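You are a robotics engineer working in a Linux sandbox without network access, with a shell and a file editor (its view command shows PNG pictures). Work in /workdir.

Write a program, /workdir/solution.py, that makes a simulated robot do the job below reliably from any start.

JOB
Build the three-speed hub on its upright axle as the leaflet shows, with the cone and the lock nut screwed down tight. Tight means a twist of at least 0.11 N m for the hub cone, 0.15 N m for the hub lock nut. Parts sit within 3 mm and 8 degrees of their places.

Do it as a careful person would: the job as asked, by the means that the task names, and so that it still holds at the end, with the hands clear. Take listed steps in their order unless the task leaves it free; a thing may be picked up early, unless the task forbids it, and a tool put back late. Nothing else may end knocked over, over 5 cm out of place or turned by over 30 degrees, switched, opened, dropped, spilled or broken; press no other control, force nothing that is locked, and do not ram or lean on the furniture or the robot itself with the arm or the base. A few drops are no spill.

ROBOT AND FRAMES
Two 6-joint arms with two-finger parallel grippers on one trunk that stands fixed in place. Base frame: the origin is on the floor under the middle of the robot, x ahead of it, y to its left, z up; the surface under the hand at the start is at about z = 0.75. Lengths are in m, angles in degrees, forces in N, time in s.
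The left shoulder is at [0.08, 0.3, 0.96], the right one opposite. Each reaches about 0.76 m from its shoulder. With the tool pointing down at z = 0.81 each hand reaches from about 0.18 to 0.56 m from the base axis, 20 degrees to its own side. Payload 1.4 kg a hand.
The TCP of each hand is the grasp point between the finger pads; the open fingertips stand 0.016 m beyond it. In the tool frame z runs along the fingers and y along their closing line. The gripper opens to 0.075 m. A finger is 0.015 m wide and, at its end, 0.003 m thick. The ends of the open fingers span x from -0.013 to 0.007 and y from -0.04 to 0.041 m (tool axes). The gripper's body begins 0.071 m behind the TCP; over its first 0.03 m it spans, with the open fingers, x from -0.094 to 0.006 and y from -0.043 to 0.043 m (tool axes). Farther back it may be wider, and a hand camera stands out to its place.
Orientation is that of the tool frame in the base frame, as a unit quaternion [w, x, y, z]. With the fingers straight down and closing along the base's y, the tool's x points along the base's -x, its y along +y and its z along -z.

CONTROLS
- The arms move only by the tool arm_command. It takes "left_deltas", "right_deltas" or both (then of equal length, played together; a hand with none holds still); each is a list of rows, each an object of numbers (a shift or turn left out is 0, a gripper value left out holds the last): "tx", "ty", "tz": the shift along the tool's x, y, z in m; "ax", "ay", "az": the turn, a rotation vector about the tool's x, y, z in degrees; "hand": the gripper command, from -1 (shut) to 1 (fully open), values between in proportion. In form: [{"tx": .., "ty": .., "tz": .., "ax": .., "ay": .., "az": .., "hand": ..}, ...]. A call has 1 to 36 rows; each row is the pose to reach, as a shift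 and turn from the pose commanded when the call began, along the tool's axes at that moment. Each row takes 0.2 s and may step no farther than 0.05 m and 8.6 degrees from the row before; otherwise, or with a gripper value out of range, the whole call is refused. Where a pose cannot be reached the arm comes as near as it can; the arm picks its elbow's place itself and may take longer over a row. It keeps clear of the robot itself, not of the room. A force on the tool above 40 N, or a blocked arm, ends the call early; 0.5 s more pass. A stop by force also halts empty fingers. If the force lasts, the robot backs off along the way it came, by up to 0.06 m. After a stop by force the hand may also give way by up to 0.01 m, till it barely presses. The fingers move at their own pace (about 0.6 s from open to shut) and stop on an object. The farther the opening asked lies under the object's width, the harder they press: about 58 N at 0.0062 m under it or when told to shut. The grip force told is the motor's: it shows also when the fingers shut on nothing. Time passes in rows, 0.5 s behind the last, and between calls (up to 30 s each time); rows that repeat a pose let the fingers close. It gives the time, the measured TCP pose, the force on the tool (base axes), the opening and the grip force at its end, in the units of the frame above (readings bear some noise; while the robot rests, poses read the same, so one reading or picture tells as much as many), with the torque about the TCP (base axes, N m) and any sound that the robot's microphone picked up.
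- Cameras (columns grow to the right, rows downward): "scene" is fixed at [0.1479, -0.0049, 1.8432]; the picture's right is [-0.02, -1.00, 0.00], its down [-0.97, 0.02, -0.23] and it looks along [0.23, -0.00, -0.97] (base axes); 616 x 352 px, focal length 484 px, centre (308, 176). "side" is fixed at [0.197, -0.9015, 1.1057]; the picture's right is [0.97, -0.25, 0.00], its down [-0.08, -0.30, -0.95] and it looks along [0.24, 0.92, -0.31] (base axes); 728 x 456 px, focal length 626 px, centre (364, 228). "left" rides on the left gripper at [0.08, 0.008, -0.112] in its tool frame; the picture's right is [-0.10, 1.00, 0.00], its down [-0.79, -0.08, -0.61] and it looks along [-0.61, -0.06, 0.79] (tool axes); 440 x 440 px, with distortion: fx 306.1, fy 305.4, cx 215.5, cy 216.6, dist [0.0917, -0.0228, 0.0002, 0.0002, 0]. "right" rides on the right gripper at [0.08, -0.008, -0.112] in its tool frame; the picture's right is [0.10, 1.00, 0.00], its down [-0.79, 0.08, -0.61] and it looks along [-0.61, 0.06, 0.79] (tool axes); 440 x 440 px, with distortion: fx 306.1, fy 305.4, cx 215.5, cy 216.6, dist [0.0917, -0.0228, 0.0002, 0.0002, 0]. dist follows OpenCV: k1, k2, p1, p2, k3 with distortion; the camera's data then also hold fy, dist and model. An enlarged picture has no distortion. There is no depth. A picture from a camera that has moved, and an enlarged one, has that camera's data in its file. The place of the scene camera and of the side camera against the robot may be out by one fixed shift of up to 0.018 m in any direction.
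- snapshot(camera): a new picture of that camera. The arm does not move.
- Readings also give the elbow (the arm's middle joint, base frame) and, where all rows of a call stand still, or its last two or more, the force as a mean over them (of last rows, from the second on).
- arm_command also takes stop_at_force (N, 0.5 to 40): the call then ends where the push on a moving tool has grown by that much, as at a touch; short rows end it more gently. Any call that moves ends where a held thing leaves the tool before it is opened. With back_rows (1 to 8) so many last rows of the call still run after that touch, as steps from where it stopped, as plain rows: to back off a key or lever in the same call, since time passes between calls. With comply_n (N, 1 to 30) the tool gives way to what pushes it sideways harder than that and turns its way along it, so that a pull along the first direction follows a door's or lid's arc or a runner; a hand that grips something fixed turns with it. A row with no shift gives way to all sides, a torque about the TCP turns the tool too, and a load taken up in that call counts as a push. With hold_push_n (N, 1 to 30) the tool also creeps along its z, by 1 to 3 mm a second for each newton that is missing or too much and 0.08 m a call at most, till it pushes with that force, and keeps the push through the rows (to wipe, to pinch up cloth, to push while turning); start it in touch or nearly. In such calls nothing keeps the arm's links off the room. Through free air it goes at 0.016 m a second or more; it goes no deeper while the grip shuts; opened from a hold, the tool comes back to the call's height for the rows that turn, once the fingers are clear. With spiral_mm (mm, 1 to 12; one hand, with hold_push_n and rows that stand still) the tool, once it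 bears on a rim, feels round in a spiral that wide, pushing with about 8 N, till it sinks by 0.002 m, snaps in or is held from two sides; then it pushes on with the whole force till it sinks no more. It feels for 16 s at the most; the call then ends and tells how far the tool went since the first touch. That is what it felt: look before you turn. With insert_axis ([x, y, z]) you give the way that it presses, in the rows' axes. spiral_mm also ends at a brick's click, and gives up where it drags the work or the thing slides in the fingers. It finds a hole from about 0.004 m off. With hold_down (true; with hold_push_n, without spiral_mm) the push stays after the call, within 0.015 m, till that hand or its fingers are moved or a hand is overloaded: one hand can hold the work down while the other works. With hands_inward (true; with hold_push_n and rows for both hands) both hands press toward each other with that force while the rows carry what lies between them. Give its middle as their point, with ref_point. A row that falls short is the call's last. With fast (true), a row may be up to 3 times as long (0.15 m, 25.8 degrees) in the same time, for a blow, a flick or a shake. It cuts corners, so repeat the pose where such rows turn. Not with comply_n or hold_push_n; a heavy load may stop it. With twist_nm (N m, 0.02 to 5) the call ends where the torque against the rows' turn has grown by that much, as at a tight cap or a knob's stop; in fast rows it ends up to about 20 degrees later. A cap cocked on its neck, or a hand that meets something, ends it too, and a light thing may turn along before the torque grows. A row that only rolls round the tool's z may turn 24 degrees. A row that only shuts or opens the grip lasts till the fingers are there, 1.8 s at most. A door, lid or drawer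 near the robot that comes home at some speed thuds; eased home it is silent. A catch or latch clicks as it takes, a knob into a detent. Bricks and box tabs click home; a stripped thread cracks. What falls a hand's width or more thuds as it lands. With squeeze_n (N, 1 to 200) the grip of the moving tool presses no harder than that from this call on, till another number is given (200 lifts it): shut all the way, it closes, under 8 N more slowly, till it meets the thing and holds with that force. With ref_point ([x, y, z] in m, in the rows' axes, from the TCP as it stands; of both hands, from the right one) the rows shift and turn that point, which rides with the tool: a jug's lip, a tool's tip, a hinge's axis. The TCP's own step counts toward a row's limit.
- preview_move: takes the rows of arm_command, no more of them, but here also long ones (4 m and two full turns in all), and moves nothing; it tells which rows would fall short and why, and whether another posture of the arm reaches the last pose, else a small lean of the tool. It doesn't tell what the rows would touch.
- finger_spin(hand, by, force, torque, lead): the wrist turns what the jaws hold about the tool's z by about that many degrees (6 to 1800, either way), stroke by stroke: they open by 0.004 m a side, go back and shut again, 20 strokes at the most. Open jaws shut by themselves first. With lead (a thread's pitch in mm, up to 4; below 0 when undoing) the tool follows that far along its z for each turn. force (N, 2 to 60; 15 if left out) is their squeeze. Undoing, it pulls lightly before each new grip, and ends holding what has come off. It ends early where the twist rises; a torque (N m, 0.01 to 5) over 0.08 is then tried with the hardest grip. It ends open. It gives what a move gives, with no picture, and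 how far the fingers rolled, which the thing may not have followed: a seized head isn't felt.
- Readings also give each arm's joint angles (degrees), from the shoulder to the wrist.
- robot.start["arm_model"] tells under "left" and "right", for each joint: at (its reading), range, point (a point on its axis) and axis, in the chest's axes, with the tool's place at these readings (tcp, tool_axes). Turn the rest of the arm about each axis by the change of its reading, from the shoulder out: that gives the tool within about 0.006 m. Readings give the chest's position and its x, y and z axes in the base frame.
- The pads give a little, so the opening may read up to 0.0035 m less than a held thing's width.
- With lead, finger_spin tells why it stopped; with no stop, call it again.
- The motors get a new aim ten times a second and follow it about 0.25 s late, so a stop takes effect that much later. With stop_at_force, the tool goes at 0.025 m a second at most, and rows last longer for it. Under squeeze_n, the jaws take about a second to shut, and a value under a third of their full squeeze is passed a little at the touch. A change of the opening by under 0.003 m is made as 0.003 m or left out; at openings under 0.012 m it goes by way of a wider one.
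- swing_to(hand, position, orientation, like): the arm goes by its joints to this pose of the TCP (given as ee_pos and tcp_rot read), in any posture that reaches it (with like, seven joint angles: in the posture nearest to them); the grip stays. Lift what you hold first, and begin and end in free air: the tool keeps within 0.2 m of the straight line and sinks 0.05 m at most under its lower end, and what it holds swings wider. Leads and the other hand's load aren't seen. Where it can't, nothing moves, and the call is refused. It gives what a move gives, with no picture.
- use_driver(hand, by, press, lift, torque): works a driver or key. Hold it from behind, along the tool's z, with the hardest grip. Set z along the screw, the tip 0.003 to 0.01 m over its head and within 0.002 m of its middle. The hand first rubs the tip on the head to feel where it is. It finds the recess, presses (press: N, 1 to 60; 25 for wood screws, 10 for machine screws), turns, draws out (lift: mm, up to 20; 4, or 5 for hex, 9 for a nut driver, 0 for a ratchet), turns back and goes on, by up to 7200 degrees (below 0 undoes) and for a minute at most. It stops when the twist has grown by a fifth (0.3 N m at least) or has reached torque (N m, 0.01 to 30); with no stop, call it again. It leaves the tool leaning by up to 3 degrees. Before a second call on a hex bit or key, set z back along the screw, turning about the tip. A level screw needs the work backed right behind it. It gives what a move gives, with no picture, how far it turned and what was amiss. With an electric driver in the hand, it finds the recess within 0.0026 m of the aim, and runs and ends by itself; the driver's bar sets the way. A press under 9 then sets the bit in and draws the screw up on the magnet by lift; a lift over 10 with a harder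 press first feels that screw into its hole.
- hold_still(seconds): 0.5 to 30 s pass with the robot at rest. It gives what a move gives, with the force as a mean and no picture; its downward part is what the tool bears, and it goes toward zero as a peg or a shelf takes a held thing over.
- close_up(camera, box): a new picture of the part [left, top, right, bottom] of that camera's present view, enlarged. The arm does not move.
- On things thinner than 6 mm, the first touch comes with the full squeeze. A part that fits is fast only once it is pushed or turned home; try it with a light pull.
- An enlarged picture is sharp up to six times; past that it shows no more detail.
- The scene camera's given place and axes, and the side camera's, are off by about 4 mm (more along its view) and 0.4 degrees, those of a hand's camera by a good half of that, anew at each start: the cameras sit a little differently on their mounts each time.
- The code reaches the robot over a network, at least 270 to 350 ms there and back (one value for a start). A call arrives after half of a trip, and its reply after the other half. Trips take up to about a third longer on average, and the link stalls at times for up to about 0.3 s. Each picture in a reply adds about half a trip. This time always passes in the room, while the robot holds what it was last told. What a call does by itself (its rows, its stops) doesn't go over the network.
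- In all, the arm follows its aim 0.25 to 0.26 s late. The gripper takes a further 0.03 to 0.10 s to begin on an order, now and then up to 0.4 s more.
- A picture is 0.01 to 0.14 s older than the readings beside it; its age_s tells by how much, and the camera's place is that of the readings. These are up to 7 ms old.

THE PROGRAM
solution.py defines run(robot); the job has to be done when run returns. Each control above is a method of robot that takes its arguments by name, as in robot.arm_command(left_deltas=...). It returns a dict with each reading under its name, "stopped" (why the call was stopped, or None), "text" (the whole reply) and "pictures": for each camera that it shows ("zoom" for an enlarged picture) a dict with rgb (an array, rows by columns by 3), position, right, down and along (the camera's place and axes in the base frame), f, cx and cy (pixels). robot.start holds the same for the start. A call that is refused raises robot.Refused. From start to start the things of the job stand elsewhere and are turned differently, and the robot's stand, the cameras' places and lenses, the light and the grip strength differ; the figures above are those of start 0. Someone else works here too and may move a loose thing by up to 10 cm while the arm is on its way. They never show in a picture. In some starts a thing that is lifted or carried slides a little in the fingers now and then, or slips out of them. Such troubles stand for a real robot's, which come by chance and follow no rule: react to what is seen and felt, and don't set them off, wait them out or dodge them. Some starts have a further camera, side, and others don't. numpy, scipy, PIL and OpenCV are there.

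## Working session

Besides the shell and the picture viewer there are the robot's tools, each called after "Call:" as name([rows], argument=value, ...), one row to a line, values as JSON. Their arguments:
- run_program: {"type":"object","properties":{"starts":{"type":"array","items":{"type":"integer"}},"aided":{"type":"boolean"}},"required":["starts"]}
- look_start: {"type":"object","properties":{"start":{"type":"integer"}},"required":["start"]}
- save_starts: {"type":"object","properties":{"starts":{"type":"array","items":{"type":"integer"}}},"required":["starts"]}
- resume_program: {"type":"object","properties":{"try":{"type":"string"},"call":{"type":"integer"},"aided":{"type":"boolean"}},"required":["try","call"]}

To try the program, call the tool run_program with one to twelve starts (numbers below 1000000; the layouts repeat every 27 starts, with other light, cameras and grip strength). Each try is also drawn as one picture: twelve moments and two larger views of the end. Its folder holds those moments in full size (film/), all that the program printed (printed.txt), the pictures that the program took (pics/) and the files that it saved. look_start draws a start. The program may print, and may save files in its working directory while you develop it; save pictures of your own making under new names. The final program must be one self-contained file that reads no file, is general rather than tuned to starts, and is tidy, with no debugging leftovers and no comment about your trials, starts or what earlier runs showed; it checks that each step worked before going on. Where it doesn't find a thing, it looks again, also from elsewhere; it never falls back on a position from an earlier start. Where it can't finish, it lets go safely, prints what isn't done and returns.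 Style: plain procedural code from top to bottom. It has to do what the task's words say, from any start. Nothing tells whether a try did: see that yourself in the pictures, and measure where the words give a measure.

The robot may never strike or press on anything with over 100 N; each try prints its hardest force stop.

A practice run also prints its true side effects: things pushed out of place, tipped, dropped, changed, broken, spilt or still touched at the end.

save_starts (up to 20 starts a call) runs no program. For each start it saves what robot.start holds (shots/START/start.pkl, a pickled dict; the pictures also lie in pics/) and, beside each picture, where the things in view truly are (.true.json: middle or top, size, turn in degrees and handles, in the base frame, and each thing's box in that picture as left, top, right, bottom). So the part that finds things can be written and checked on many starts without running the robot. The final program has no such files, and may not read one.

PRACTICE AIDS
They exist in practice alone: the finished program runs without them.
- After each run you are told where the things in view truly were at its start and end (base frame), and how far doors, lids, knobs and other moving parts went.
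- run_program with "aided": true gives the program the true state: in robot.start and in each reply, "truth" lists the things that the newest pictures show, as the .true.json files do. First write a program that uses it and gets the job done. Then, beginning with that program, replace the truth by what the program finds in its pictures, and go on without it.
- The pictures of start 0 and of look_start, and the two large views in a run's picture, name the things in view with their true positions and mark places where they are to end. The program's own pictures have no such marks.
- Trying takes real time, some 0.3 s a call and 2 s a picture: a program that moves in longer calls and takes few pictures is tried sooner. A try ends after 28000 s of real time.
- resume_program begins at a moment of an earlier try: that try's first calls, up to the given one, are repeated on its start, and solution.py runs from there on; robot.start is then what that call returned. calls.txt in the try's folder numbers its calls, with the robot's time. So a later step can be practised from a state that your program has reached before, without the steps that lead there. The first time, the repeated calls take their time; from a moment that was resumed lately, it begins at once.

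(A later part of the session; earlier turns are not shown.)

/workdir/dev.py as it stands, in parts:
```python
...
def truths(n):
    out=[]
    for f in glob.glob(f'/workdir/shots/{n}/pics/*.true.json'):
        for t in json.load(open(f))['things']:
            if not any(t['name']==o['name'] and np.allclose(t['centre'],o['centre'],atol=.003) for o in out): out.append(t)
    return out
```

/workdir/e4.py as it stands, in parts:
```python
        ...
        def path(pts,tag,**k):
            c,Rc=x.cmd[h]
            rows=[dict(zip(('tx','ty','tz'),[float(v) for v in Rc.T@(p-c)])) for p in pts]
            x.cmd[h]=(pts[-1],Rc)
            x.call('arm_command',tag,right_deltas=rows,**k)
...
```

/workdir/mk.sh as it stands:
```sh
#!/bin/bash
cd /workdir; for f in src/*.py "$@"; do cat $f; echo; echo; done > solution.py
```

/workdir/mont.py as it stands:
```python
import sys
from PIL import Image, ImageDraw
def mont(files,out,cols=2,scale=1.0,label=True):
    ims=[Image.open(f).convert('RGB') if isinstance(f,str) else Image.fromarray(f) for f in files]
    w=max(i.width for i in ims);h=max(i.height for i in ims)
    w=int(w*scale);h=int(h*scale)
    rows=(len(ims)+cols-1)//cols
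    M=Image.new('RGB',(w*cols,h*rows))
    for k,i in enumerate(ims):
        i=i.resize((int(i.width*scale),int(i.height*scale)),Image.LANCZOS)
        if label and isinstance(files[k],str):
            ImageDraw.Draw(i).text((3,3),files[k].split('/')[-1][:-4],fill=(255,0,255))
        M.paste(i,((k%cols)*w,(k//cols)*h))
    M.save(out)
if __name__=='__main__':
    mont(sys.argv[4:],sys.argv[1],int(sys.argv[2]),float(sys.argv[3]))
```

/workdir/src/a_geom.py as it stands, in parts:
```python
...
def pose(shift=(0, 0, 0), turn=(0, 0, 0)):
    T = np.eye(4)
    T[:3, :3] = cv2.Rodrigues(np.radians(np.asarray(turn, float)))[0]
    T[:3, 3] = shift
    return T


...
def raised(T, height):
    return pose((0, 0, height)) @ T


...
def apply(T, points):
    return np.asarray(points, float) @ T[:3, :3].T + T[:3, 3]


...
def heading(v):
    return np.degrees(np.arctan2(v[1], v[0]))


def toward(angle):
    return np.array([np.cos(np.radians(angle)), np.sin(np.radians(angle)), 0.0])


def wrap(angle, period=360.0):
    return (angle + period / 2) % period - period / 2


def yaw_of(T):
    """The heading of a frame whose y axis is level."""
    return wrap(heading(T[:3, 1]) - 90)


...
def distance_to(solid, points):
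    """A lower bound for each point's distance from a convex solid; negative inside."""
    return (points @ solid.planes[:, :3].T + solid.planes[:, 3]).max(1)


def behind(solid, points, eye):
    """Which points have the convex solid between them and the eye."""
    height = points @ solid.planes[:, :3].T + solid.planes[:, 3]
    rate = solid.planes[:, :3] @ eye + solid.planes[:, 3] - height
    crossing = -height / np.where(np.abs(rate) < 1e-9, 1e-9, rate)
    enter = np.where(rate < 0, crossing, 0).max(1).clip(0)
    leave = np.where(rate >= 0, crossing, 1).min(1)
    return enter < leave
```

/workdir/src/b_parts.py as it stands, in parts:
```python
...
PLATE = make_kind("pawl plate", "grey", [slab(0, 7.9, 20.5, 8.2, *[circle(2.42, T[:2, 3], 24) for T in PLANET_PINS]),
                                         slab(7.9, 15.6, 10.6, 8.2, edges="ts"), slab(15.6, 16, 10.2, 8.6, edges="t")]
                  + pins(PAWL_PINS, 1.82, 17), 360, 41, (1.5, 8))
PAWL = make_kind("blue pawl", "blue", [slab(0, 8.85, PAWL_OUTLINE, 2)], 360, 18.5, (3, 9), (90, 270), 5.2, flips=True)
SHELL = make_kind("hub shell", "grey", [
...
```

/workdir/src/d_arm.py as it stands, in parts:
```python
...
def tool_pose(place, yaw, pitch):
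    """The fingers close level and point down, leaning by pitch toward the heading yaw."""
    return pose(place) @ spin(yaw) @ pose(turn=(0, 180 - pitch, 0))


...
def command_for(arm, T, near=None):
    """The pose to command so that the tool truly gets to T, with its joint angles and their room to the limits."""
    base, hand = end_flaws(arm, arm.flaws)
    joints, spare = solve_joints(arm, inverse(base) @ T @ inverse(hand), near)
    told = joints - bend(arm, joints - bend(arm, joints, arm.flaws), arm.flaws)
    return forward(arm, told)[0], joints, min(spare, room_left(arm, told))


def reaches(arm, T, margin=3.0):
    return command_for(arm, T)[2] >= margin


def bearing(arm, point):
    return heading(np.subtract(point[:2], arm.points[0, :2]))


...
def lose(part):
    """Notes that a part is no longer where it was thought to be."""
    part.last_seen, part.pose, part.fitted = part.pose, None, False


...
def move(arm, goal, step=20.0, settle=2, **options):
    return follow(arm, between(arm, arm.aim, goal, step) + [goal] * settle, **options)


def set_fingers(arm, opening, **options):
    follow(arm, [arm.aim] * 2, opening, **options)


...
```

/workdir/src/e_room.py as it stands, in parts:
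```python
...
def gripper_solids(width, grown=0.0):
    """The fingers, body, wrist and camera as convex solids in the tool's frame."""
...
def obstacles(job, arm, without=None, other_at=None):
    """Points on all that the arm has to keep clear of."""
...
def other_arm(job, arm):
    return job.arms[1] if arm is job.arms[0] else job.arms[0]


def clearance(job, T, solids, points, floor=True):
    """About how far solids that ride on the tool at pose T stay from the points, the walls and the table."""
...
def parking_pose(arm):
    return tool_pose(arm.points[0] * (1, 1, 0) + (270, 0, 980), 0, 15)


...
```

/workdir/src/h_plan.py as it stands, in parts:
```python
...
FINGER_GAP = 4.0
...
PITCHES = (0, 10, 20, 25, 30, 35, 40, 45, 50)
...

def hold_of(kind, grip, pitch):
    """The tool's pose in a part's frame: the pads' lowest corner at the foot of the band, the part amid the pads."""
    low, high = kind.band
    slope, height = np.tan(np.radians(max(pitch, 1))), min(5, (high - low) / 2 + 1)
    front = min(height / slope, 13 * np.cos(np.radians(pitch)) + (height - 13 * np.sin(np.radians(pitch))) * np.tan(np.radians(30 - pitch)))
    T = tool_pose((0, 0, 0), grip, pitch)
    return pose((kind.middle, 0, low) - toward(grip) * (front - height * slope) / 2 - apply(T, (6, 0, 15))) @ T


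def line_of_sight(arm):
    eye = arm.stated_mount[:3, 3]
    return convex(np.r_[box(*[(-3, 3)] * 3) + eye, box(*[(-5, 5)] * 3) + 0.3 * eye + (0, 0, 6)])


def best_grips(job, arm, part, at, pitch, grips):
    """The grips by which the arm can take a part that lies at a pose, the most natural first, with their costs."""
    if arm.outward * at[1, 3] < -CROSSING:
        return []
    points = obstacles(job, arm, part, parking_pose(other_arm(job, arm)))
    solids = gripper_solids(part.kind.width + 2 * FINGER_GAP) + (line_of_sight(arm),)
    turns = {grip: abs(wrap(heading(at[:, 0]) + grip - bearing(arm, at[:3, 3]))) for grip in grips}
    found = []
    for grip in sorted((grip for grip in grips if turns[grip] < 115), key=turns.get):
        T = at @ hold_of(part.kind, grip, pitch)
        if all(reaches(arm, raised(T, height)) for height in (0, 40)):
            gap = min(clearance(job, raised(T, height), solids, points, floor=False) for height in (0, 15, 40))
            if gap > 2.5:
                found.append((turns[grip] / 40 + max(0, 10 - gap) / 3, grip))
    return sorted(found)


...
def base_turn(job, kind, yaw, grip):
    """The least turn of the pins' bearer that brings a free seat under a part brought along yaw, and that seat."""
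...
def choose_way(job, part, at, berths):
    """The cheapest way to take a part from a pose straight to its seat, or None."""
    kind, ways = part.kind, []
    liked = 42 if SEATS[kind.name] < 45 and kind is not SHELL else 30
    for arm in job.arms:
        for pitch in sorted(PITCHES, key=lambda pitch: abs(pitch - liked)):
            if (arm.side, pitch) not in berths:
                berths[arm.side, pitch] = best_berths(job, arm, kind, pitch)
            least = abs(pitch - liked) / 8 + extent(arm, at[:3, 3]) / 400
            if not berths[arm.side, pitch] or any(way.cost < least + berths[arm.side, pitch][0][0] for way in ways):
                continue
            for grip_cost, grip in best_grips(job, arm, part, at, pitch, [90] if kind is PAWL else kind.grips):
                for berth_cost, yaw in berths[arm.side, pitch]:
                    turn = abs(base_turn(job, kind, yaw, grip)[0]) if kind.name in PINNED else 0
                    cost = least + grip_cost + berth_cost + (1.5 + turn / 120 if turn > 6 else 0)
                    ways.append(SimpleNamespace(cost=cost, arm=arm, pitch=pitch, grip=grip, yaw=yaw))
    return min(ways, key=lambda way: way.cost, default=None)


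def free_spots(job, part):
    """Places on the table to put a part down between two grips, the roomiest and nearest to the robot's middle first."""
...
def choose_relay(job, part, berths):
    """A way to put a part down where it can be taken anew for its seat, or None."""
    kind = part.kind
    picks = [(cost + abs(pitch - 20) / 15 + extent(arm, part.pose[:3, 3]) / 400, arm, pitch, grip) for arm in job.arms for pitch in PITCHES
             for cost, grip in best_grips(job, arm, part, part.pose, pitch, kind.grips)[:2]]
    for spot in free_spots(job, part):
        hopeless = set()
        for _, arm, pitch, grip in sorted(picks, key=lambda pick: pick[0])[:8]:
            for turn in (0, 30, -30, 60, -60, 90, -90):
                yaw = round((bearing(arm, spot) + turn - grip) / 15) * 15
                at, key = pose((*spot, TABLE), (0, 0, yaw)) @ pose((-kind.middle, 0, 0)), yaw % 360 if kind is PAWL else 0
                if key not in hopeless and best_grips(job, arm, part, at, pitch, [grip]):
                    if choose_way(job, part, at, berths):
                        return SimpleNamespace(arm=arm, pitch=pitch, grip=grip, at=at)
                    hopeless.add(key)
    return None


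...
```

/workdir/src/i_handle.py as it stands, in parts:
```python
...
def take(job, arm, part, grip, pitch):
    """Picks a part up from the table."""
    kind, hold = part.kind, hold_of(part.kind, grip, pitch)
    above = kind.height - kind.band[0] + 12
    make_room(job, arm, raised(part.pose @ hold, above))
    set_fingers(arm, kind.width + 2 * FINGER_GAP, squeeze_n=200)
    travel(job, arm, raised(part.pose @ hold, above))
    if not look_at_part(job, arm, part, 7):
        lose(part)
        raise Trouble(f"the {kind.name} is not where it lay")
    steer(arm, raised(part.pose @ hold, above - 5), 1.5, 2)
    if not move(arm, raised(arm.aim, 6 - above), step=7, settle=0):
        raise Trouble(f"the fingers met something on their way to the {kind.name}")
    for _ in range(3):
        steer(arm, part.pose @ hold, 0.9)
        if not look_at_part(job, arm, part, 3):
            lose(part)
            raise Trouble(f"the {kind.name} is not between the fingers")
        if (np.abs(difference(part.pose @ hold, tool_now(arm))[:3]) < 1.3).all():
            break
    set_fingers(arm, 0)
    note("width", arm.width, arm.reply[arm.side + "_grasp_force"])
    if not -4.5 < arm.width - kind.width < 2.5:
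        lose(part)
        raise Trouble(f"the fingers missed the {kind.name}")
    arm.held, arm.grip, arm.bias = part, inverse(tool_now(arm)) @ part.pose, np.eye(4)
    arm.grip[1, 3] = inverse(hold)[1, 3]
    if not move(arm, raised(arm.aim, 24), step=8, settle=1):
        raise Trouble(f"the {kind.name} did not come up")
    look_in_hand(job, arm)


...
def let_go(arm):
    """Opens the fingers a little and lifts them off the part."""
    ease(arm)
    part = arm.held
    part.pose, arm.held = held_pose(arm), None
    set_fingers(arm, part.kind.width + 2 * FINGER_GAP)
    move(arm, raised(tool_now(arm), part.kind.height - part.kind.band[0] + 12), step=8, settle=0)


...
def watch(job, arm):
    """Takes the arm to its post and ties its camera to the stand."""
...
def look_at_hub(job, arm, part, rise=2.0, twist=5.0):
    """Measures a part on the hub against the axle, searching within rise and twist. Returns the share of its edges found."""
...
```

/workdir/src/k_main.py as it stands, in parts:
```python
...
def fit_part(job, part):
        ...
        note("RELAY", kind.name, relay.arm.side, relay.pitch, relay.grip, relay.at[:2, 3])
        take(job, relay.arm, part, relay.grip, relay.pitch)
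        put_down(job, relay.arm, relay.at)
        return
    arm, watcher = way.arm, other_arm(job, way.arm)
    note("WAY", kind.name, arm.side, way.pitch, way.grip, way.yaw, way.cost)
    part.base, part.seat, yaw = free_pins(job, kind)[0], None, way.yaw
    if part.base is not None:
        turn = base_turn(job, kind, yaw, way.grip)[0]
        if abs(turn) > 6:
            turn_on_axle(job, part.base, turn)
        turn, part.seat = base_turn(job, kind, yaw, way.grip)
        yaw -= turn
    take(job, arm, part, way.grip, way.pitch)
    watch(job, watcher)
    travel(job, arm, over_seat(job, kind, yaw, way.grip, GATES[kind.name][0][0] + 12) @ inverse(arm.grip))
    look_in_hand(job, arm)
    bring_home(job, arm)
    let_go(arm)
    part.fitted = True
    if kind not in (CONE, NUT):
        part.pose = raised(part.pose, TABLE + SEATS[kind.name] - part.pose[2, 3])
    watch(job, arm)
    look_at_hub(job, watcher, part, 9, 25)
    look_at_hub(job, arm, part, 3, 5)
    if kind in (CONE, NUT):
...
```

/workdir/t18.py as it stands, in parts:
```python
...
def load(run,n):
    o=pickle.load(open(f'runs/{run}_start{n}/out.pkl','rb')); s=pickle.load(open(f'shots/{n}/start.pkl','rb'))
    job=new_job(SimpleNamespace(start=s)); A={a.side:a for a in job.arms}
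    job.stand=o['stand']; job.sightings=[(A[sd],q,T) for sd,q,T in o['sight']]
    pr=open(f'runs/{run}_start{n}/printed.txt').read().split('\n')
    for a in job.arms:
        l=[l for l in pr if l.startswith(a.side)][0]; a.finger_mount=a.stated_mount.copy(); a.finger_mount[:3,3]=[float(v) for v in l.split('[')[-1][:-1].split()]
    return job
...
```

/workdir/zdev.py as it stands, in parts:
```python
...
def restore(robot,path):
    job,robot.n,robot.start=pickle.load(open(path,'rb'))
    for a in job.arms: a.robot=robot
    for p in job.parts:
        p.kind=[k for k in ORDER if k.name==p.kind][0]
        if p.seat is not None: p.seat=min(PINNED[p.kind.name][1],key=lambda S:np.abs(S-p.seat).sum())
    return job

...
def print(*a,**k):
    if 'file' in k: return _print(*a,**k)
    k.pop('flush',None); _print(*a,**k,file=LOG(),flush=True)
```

```bash
cd /workdir; cut -c1-210 runs/020_start0/log.txt | grep -vE "steer|look|hand |anchor|width" | grep -v "^  "; cd runs/020_start0; python ../../mont.py ../../tmp/a.png 2 0.8 $(ls *measure.jpg | tail -n 2) $(ls *hub.jpg | tail -n 4)
```

```text
577 781 WAY pawl plate left 30 160 -16.47 4.42
595 814 measure [-0.1 0. 0. 0.1 0. -0.1 -1. -0.6 0.8 -0. 0.3 -0.2] [0.65 0.62 0.67 0.75]
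595 814 line up [2.4 0.33 -12.58 -0.28 0.2 -0.36]
598 818 measure [0.1 -0.1 -0.1 -0.1 0. -0.1 -0.3 -0.2 -0. 0. 0.4 0.] [0.67 0.65 0.69 0.77]
598 818 line up [-0.25 -0.76 0.38 -0.34 0.07 -0.3]
600 822 lower 155.9 [-0.5 -1. 160.2 1.1] [-0.2 1. 156.1 0.1]
602 825 lower 106 [-0.6 0.2 120.9 0.9] [1. -0.7 105.9 1.1]
604 825 measure [-0.2 0.1 0.2 -0. 0. -0. 0.5 -0. 0. -0.1 0.3 -0. 0.3 -0.2 0.1 0.6 -0.1 2.6] [0.67 0.49 0.46 0.74 0.77 0.52]
604 825 line up [-0.73 -1.3 -4.61 -0.25 0.1 2.41]
609 830 measure [-0.2 0.1 0.1 0. 0.1 0. 1.2 0.7 -1. -0.1 0.1 -0.3 0.5 0.5 -0.1 -0. -0.1 2.1] [0.65 0.57 0.27 0.69 0. 0.8]
609 830 line up [-1.04 -0.52 0.92 -0. -0.35 1.85]
614 834 measure [0. -0. -0. -0. -0. -0.1 0.7 0.4 0.6 0.2 0.1 -0. 0.2 0.1 0.1 -0. 0.2 1.2] [0.67 0.55 0.43 0.7 0. 0.73]
614 834 line up [-0.51 -0.01 -0.49 -0.22 0.3 1.26]
621 843 lower 94 [-0.2 0. 100.8 -0.7] [0.3 0. 98.4 0.8] [-0.5 -1.4 96.9 1.3] [-0.5 -1.4 96.5 3.] [-0.5 -1.4 96.5 4.6] [-0.5 -1. 96.6 4.9] [-0.3 -0.8 96.3 5.6]
622 846 wiggle 3.0 90.62 [-2.7, 4.6, 2.5]
622 846 lower 94
622 846 lower 92
629 855 hub pawl plate [0.77 -0.31 91.66 0.36 -173.6] [-0.07 0.75 -0.11] [0.64 0.76]
630 855 hub pawl plate [0.39 -0.78 91.85 0.26 -173.82] [0.06 -0.09 0.02] [0.62 0.75]
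CHECKPOINT 11 call 630 t 855.0
630 855 WAY blue pawl right 30 90 6.77 2.86
647 888 measure [0.1 0.1 -0.1 -0. 0.8 0.5 0.8 0.4 0.8 0.2 0.1 0.1 -0.1 0. 0.1 0.1 -0.1 0.1] [0.86 0.55 0.67 0.89 0.75 0.6]
647 888 line up [-2.65 -1.95 -14.01 -0.08 -0.52 1.26]
652 893 measure [0.9 0.4 -0.5 0.8 -0.1 1.4 -0.2 -0.2 -0.4 0.1 0.1 0.1 -0.1 0.1 -0. 0.1 -0. -0.] [0.85 0.84 0.66 0.29 0.68 0.61]
652 893 line up [0.26 0.45 2.66 -0.5 -0.09 -1.47]
657 898 measure [1. 0.4 -0.6 0.5 -0.4 0.1 -0.3 0.7 0.2 0.1 0.2 0.2 0. 0. 0. -0. -0. -0.1] [0.75 0.87 0.65 0.47 0.7 0.6]
657 898 line up [-0.99 -0.98 0.45 -0.54 0.21 -0.11]
662 902 measure [-0.6 -0.3 0.3 -1. 0.5 -1.1 -0.3 -0.4 0. 0.1 0.2 0.2 0. -0. 0. 0. -0. -0.] [0.82 0.85 0.65 0.18 0.7 0.61]
662 902 line up [0.96 0.35 0.58 0.63 -0.58 0.92]
667 907 measure [0.7 0.2 -0.3 0.1 -0.9 -0.6 -0.3 0.5 -0.2 0.1 0.2 0.2 -0. 0. -0. 0. 0. 0.1] [0.76 0.8 0.64 0.44 0.7 0.6]
667 907 line up [-0.63 -0.3 0.65 0.26 0.86 1.16]
672 913 lower 104 [-0.3 0. 110.6 0.2] [-0. -0. 109.5 1.4] [0.8 0.7 108.9 1.1] [0.7 0.3 106.5 1.3] [0.8 0.8 104.3 1.9]
673 914 lower 100.28 [0.2 -0.2 99.3 1.]
679 921 hub blue pawl [-15.07 -2.33 99.4 1.63 -78.29] [0.33 0.06 -0.11] [0.81 0.73]
680 921 hub blue pawl [-15.07 -2.1 99.56 0.84 -78.8] [0.03 0.04 0.03] [0.76 0.75]
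CHECKPOINT 12 call 680 t 921.2
Traceback (most recent call last):

calls 680 wall 217 in calls 195 cpu 23
```

View /workdir/tmp/a.png

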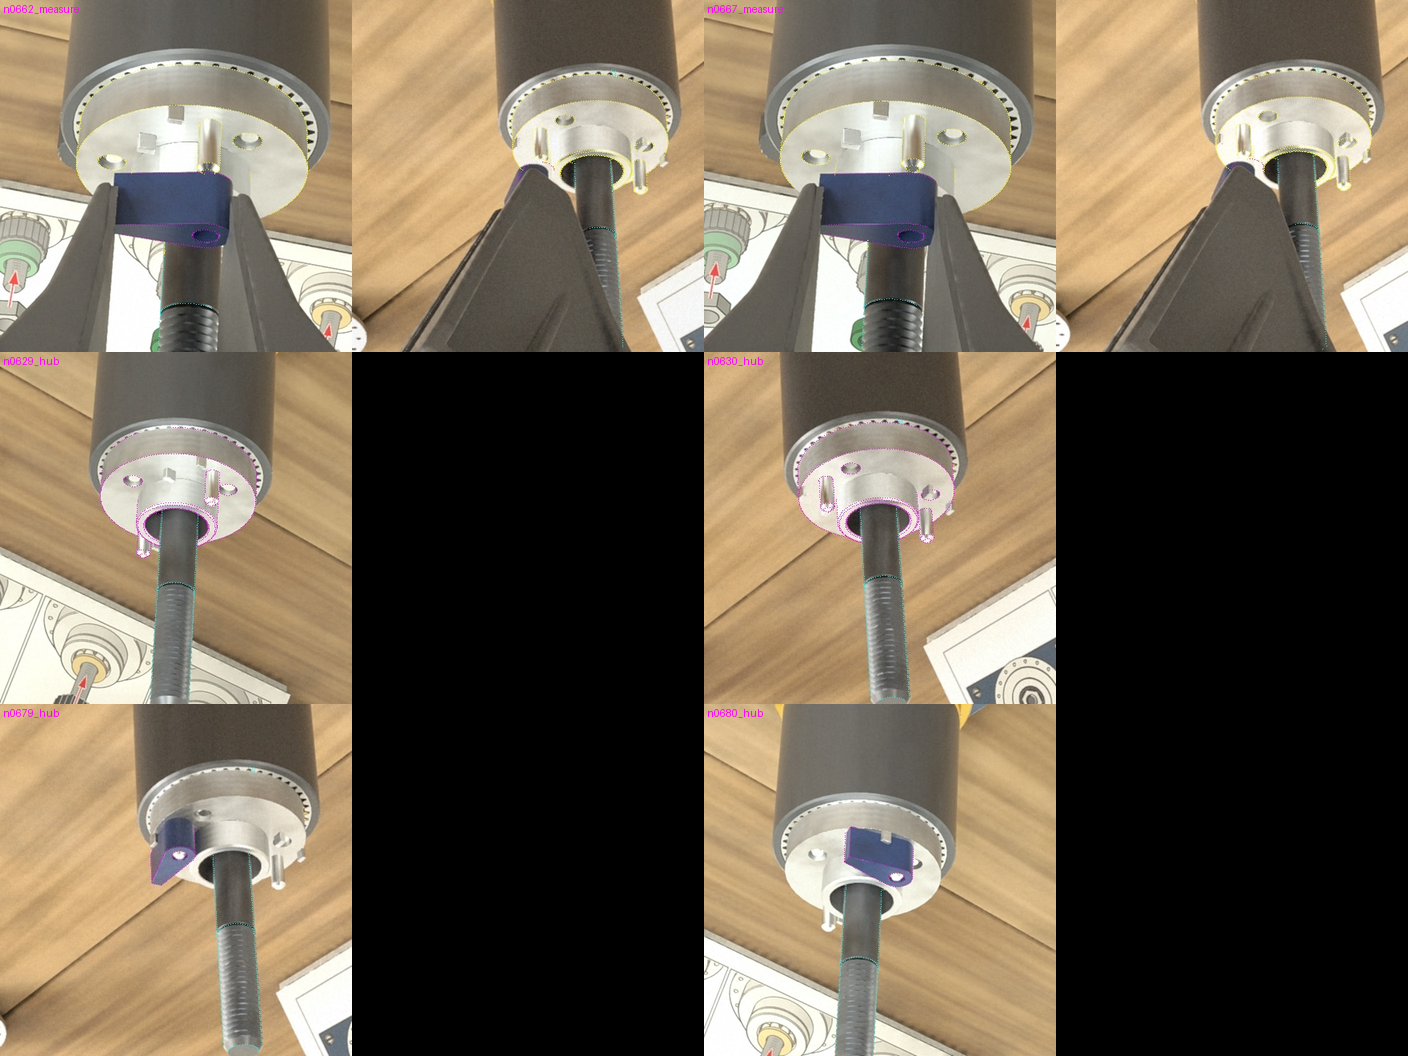

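```bash
cd /workdir && tail -n 16 runs/020_start0/log.txt | cut -c1-200
```

```text
679 921 hub blue pawl [-15.07 -2.33 99.4 1.63 -78.29] [0.33 0.06 -0.11] [0.81 0.73]
680 921 hub blue pawl [-15.07 -2.1 99.56 0.84 -78.8] [0.03 0.04 0.03] [0.76 0.75]
CHECKPOINT 12 call 680 t 921.2
TROUBLE no hand can take the blue pawl
Traceback (most recent call last):
  File "solution.py", line 1589, in run
    if RESUME: job=restore(robot,'/workdir/runs/%s/cp_%d.pkl'%RESUME[:2]); go(job,*RESUME[1:])
                                                                           ~~^^^^^^^^^^^^^^^^^
  File "solution.py", line 1575, in go
    try: fit_part(job,part)
         ~~~~~~~~^^^^^^^^^^
  File "solution.py", line 1463, in fit_part
    raise Trouble(f"no hand can take the {kind.name}")
<run_path>.Trouble: no hand can take the blue pawl

calls 680 wall 217 in calls 195 cpu 23
```

```bash
cd /workdir && cat > t34.py <<'EOF'
from dev import *
exec(open('zdev.py').read().split('_LOG=[]')[0])
R=SimpleNamespace(n=0,start=None)
job=restore(R,'runs/020_start0/cp_12.pkl')
part=[p for p in job.parts if p.kind is PAWL and not p.fitted][0]; print(part.pose[:3,3],heading(part.pose[:,0]))
for arm in job.arms:
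  for pitch in (0,10,20,30,40,50):
    for grip in (90,270):
        T=part.pose@hold_of(PAWL,grip,pitch); solids = gripper_solids(part.kind.width + 2 * FINGER_GAP) + (line_of_sight(arm),)
        if abs(wrap(yaw_of(T)-bearing(arm,T[:3,3])))<115: print(arm.side,pitch,grip,round(yaw_of(T)),round(command_for(arm,T)[2]),round(clearance(job,T,solids,obstacles(job,arm,part,parking_pose(other_arm(job,arm))),floor=False),1),best_grips(job,arm,part,part.pose,pitch,[grip]))
print(free_spots(job,part))
EOF
python t34.py
```

```text
[287.12 -81.24 750.  ] -95.0
right 0 90 -5 55 -7.6 []
right 10 90 -5 51 2.0 []
right 20 90 -5 44 -13.3 []
right 30 90 -5 37 -38.7 []
right 40 90 -5 32 -51.6 []
right 50 90 -5 27 -55.1 []
left 0 90 -5 33 -7.6 []
left 10 90 -5 44 2.0 []
left 20 90 -5 54 -13.3 []
left 30 90 -5 59 -38.7 []
left 40 90 -5 53 -51.6 []
left 50 90 -5 44 -55.1 []
[array([380.  ,  89.08]), array([300.  ,  69.08]), array([460.  ,  89.08]), array([340.  , 149.08]), array([420.  , 149.08]), array([300.  , -10.92]), array([ 480.  , -170.92]), array([480.  , 189.08])]
```

```bash
cd /workdir && python - <<'EOF'
s=open('src/h_plan.py').read()
s=s.replace('''def hold_of(''','''def width_of(kind, grip):
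    return 8.0 if kind is PAWL and grip % 180 == 0 else kind.width


def hold_of(''')
s=s.replace('''    slope, height = np.tan(np.radians(max(pitch, 1))), min(5, (high - low) / 2 + 1)
    front = min(height / slope, 13 * np.cos(np.radians(pitch)) + (height - 13 * np.sin(np.radians(pitch))) * np.tan(np.radians(30 - pitch)))
    T = tool_pose((0, 0, 0), grip, pitch)
    return pose((kind.middle, 0, low) - toward(grip) * (front - height * slope) / 2 - apply(T, (6, 0, 15))) @ T
''','''    slope, height = np.tan(np.radians(pitch)), min(5, (high - low) / 2 + 1)
    front = 13 * np.cos(np.radians(pitch)) + (height - 13 * np.sin(np.radians(pitch))) * np.tan(np.radians(30 - pitch))
    front = min(front, height / max(slope, 0.01))
    T = tool_pose((0, 0, 0), grip, pitch)
    foot = (kind.middle, 0, low + max(0, -13 * np.sin(np.radians(pitch))))
    return pose(foot - toward(grip) * (front - height * slope) / 2 - apply(T, (6, 0, 15))) @ T
''')
s=s.replace('''    solids = gripper_solids(part.kind.width + 2 * FINGER_GAP) + (line_of_sight(arm),)
    turns =''','''    points, sight = points[np.linalg.norm(points[:, :2] - at[:2, 3], axis=1) < 230], line_of_sight(arm)
    turns =''')
s=s.replace('''        T = at @ hold_of(part.kind, grip, pitch)
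        if all(reaches(arm, raised(T, height)) for height in (0, 40)):
            gap = min(clearance(job, raised(T, height), solids, points, floor=False) for height in (0, 15, 40))
            if gap > 2.5:
                found.append((turns[grip] / 40 + max(0, 10 - gap) / 3, grip))
    return sorted(found)
''','''        if len(found) >= most and turns[grip] / 40 > sorted(found)[most - 1][0]:
            break
        T = at @ hold_of(part.kind, grip, pitch)
        solids, gap = gripper_solids(width_of(part.kind, grip) + 2 * FINGER_GAP) + (sight,), 50
        for height in (0, 15, 40, 80):
            gap = min(gap, clearance(job, raised(T, height), solids, points, floor=False)) if gap > 2.5 else gap
        if gap > 2.5 and reaches(arm, T) and reaches(arm, raised(T, 45)):
            found.append((turns[grip] / 40 + max(0, 10 - gap) / 3, grip))
    return sorted(found)[:most]
''')
s=s.replace("def best_grips(job, arm, part, at, pitch, grips):","def best_grips(job, arm, part, at, pitch, grips, most=1):")
s=s.replace("[90] if kind is PAWL else kind.grips):","[90] if kind is PAWL else kind.grips, 4 if kind is PLATE else 1):")
s=s.replace("for arm in job.arms for pitch in PITCHES\n             for cost, grip in best_grips(job, arm, part, part.pose, pitch, kind.grips)[:2]]","for arm in job.arms for pitch in (-20, -10) + PITCHES\n             for cost, grip in best_grips(job, arm, part, part.pose, pitch, kind.grips, 2 if kind is PAWL else 1)]")
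open('src/h_plan.py','w').write(s)
s=open('src/b_parts.py').read()
s=s.replace("(3, 9), (90, 270), 5.2","(3, 9), (0, 90, 180, 270), 5.2")
open('src/b_parts.py','w').write(s)
s=open('src/i_handle.py').read()
s=s.replace('''    kind, hold = part.kind, hold_of(part.kind, grip, pitch)
''','''    kind, hold, width = part.kind, hold_of(part.kind, grip, pitch), width_of(part.kind, grip)
''')
s=s.replace('''    set_fingers(arm, kind.width + 2 * FINGER_GAP, squeeze_n=200)''','''    set_fingers(arm, width + 2 * FINGER_GAP, squeeze_n=200)''')
s=s.replace('''    if not -4.5 < arm.width - kind.width < 2.5:
        lose(part)''','''    if not -4.5 < arm.width - width < 2.5:
        lose(part)''')
s=s.replace('''    set_fingers(arm, part.kind.width + 2 * FINGER_GAP)
    move(arm, raised(tool_now''','''    set_fingers(arm, arm.width + 1 + 2 * FINGER_GAP)
    move(arm, raised(tool_now''')
open('src/i_handle.py','w').write(s)
s=open('src/k_main.py').read()
s=s.replace('''        turn = base_turn(job, kind, yaw, way.grip)[0]
''','''        watch(job, watcher)
        look_at_hub(job, watcher, part.base, 0, 10)
        turn = base_turn(job, kind, yaw, way.grip)[0]
''')
open('src/k_main.py','w').write(s)
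EOF
cat > t34.py <<'EOF'
from dev import *
import cProfile,pstats
exec(open('zdev.py').read().split('_LOG=[]')[0])
R=SimpleNamespace(n=0,start=None)
job=restore(R,'runs/020_start0/cp_12.pkl')
part=[p for p in job.parts if p.kind is PAWL and not p.fitted][0]
pr=cProfile.Profile(); pr.enable()
b={}; print(choose_way(job,part,part.pose,b)); r=choose_relay(job,part,b); print(r.arm.side,r.pitch,r.grip,r.at[:2,3],heading(r.at[:,0]))
pr.disable(); pstats.Stats(pr).sort_stats('cumtime').print_stats(14)
EOF
python t34.py | cut -c1-130; sed -i "s/^RESUME=.*/RESUME=('020_start0',12,18)/" x5.py; ./mk.sh zdev.py x5.py
```

```text
None
right 20 180 [383.68  92.76] -135.0
         1149792 function calls (1149416 primitive calls) in 3.478 seconds

   Ordered by: cumulative time
   List reduced from 195 to 14 due to restriction <14>

   ncalls  tottime  percall  cumtime  percall filename:lineno(function)
        2    0.001    0.001    2.869    1.435 /workdir/src/h_plan.py:105(choose_way)
       18    0.006    0.000    2.338    0.130 /workdir/src/h_plan.py:93(best_berths)
      569    0.083    0.000    2.201    0.004 /workdir/src/e_room.py:42(clearance)
    11006    0.371    0.000    1.965    0.000 /workdir/src/a_geom.py:189(distance_to)
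    31993    1.702    0.000    1.702    0.000 {method 'reduce' of 'numpy.ufunc' objects}
    17223    0.008    0.000    1.608    0.000 {method 'max' of 'numpy.ndarray' objects}
6313/5939    0.004    0.000    1.444    0.000 {built-in method builtins.min}
      561    0.001    0.000    1.441    0.003 /workdir/src/h_plan.py:100(<genexpr>)
       57    0.012    0.000    1.076    0.019 /workdir/src/h_plan.py:52(best_grips)
        1    0.001    0.001    1.034    1.034 /workdir/src/h_plan.py:136(choose_relay)
      458    0.001    0.000    0.966    0.002 /workdir/src/d_arm.py:100(reaches)
      458    0.006    0.000    0.965    0.002 /workdir/src/d_arm.py:92(command_for)
      359    0.001    0.000    0.794    0.002 {built-in method builtins.all}
```

```bash
cd /workdir && python - <<'EOF'
s=open('src/a_geom.py').read()
s=s.replace("    return (points @ solid.planes[:, :3].T + solid.planes[:, 3]).max(1)","    return (solid.planes[:, :3] @ points.T + solid.planes[:, 3:]).max(0)")
s=s.replace('''    height = points @ solid.planes[:, :3].T + solid.planes[:, 3]
    rate = solid.planes[:, :3] @ eye + solid.planes[:, 3] - height
    crossing = -height / np.where(np.abs(rate) < 1e-9, 1e-9, rate)
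    enter = np.where(rate < 0, crossing, 0).max(1).clip(0)
    leave = np.where(rate >= 0, crossing, 1).min(1)
''','''    height = solid.planes[:, :3] @ points.T + solid.planes[:, 3:]
    rate = solid.planes[:, :3] @ eye[:, None] + solid.planes[:, 3:] - height
    crossing = -height / np.where(np.abs(rate) < 1e-9, 1e-9, rate)
    enter = np.where(rate < 0, crossing, 0).max(0).clip(0)
    leave = np.where(rate >= 0, crossing, 1).min(0)
''')
open('src/a_geom.py','w').write(s)
EOF
python t34.py | head -3; ./mk.sh zdev.py x5.py; python - <<'EOF'
import json,glob
d=json.load(open(glob.glob('/workdir/shots/5/pics/*scene.true.json')[0])); print(d.keys()); print(d['things'][0]); 
import sys; sys.path.insert(0,'/workdir')
from dev import truths
for n in range(27): 
    T=truths(n); print(n,len(T),end='; ')
print(set(t['name'] for n in range(27) for t in truths(n)))
EOF
```

```text
None
right 20 180 [383.68  92.76] -135.0
         1149792 function calls (1149416 primitive calls) in 1.667 seconds
dict_keys(['time_s', 'things'])
{'name': 'large hub ball cage', 'centre': [0.405, 0.231, 0.753], 'size': [0.026, 0.026, 0.007], 'yaw': -96.0, 'tilt': 0, 'foot_top_z': [0.75, 0.757], 'box': [260, 161, 271, 171]}
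0 16; 1 16; 2 16; 3 16; 4 16; 5 16; 6 16; 7 16; 8 16; 9 16; 10 16; 11 16; 12 16; 13 16; 14 16; 15 16; 16 16; 17 16; 18 16; 19 16; 20 16; 21 16; 22 16; 23 16; 24 16; 25 16; 26 16; {'toothed gear ring', 'brass ball ring', 'hub cone', 'pawl plate', 'red clutch spring', 'small hub ball cage', 'planet gear', 'blue pawl', 'sprocket driver', 'large hub ball cage', 'green axle spacer', 'planet carrier', 'hub shell', 'sliding clutch', 'hub lock nut', 'stabiliser nut', 'hub leaflet'}
```

Call:
resume_program(try="020_start0", call=680)

```text
start 0: the program ran to its end; ended at 1925 s after 577 calls; force stops 0; side effects: none; picture: runs/021_start0/film.png
truly, at the start (base frame, m): large hub ball cage middle [0.436, -0.236, 0.753], turned 66.0 degrees; sprocket driver middle [0.301, 0.285, 0.762], turned -131.0 degrees; brass ball ring middle [0.556, 0.297, 0.756], turned 57.0 degrees; red clutch spring middle [0.268, 0.03, 0.754], turned 122.0 degrees; sliding clutch middle [0.412, 0.287, 0.754], turned 44.0 degrees; planet carrier middle [0.233, -0.069, 0.764], turned 62.0 degrees; toothed gear ring middle [0.235, -0.295, 0.771], turned -39.0 degrees; pawl plate middle [0.338, -0.043, 0.759], turned -170.0 degrees; hub shell middle [0.467, -0.361, 0.792], turned -130.0 degrees; small hub ball cage middle [0.38, -0.239, 0.753], turned 103.0 degrees; green axle spacer middle [0.386, -0.397, 0.754], turned 79.0 degrees; planet gear middle [0.323, 0.028, 0.756], turned 55.0 degrees; planet gear middle [0.461, -0.018, 0.756], turned 50.0 degrees; planet gear middle [0.501, 0.117, 0.756], turned 83.0 degrees; blue pawl middle [0.289, -0.393, 0.755], turned 96.0 degrees; blue pawl middle [0.289, -0.09, 0.755], turned 168.0 degrees
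truly, at the end (base frame, m): sprocket driver middle [0.395, -0.055, 0.793], turned 157.0 degrees; brass ball ring middle [0.395, -0.055, 0.795], turned 41.0 degrees; planet carrier middle [0.395, -0.055, 0.836], turned -34.0 degrees; toothed gear ring middle [0.395, -0.055, 0.822], turned -129.0 degrees; pawl plate middle [0.395, -0.054, 0.851], turned -34.0 degrees; hub shell middle [0.395, -0.055, 0.835], turned -113.0 degrees; small hub ball cage middle [0.395, -0.055, 0.876], turned 95.0 degrees; green axle spacer middle [0.395, -0.055, 0.895], turned 111.0 degrees; planet gear middle [0.381, -0.053, 0.837], turned -4.0 degrees; planet gear middle [0.403, -0.043, 0.837], turned -14.0 degrees; planet gear middle [0.401, -0.068, 0.837], turned -145.0 degrees; blue pawl middle [0.41, -0.059, 0.855], turned -27.0 degrees; blue pawl middle [0.379, -0.05, 0.855], turned 145.0 degrees; hub cone middle [0.395, -0.055, 0.886], turned -119.0 degrees; hub lock nut middle [0.395, -0.055, 0.906], turned -12.0 degrees
```

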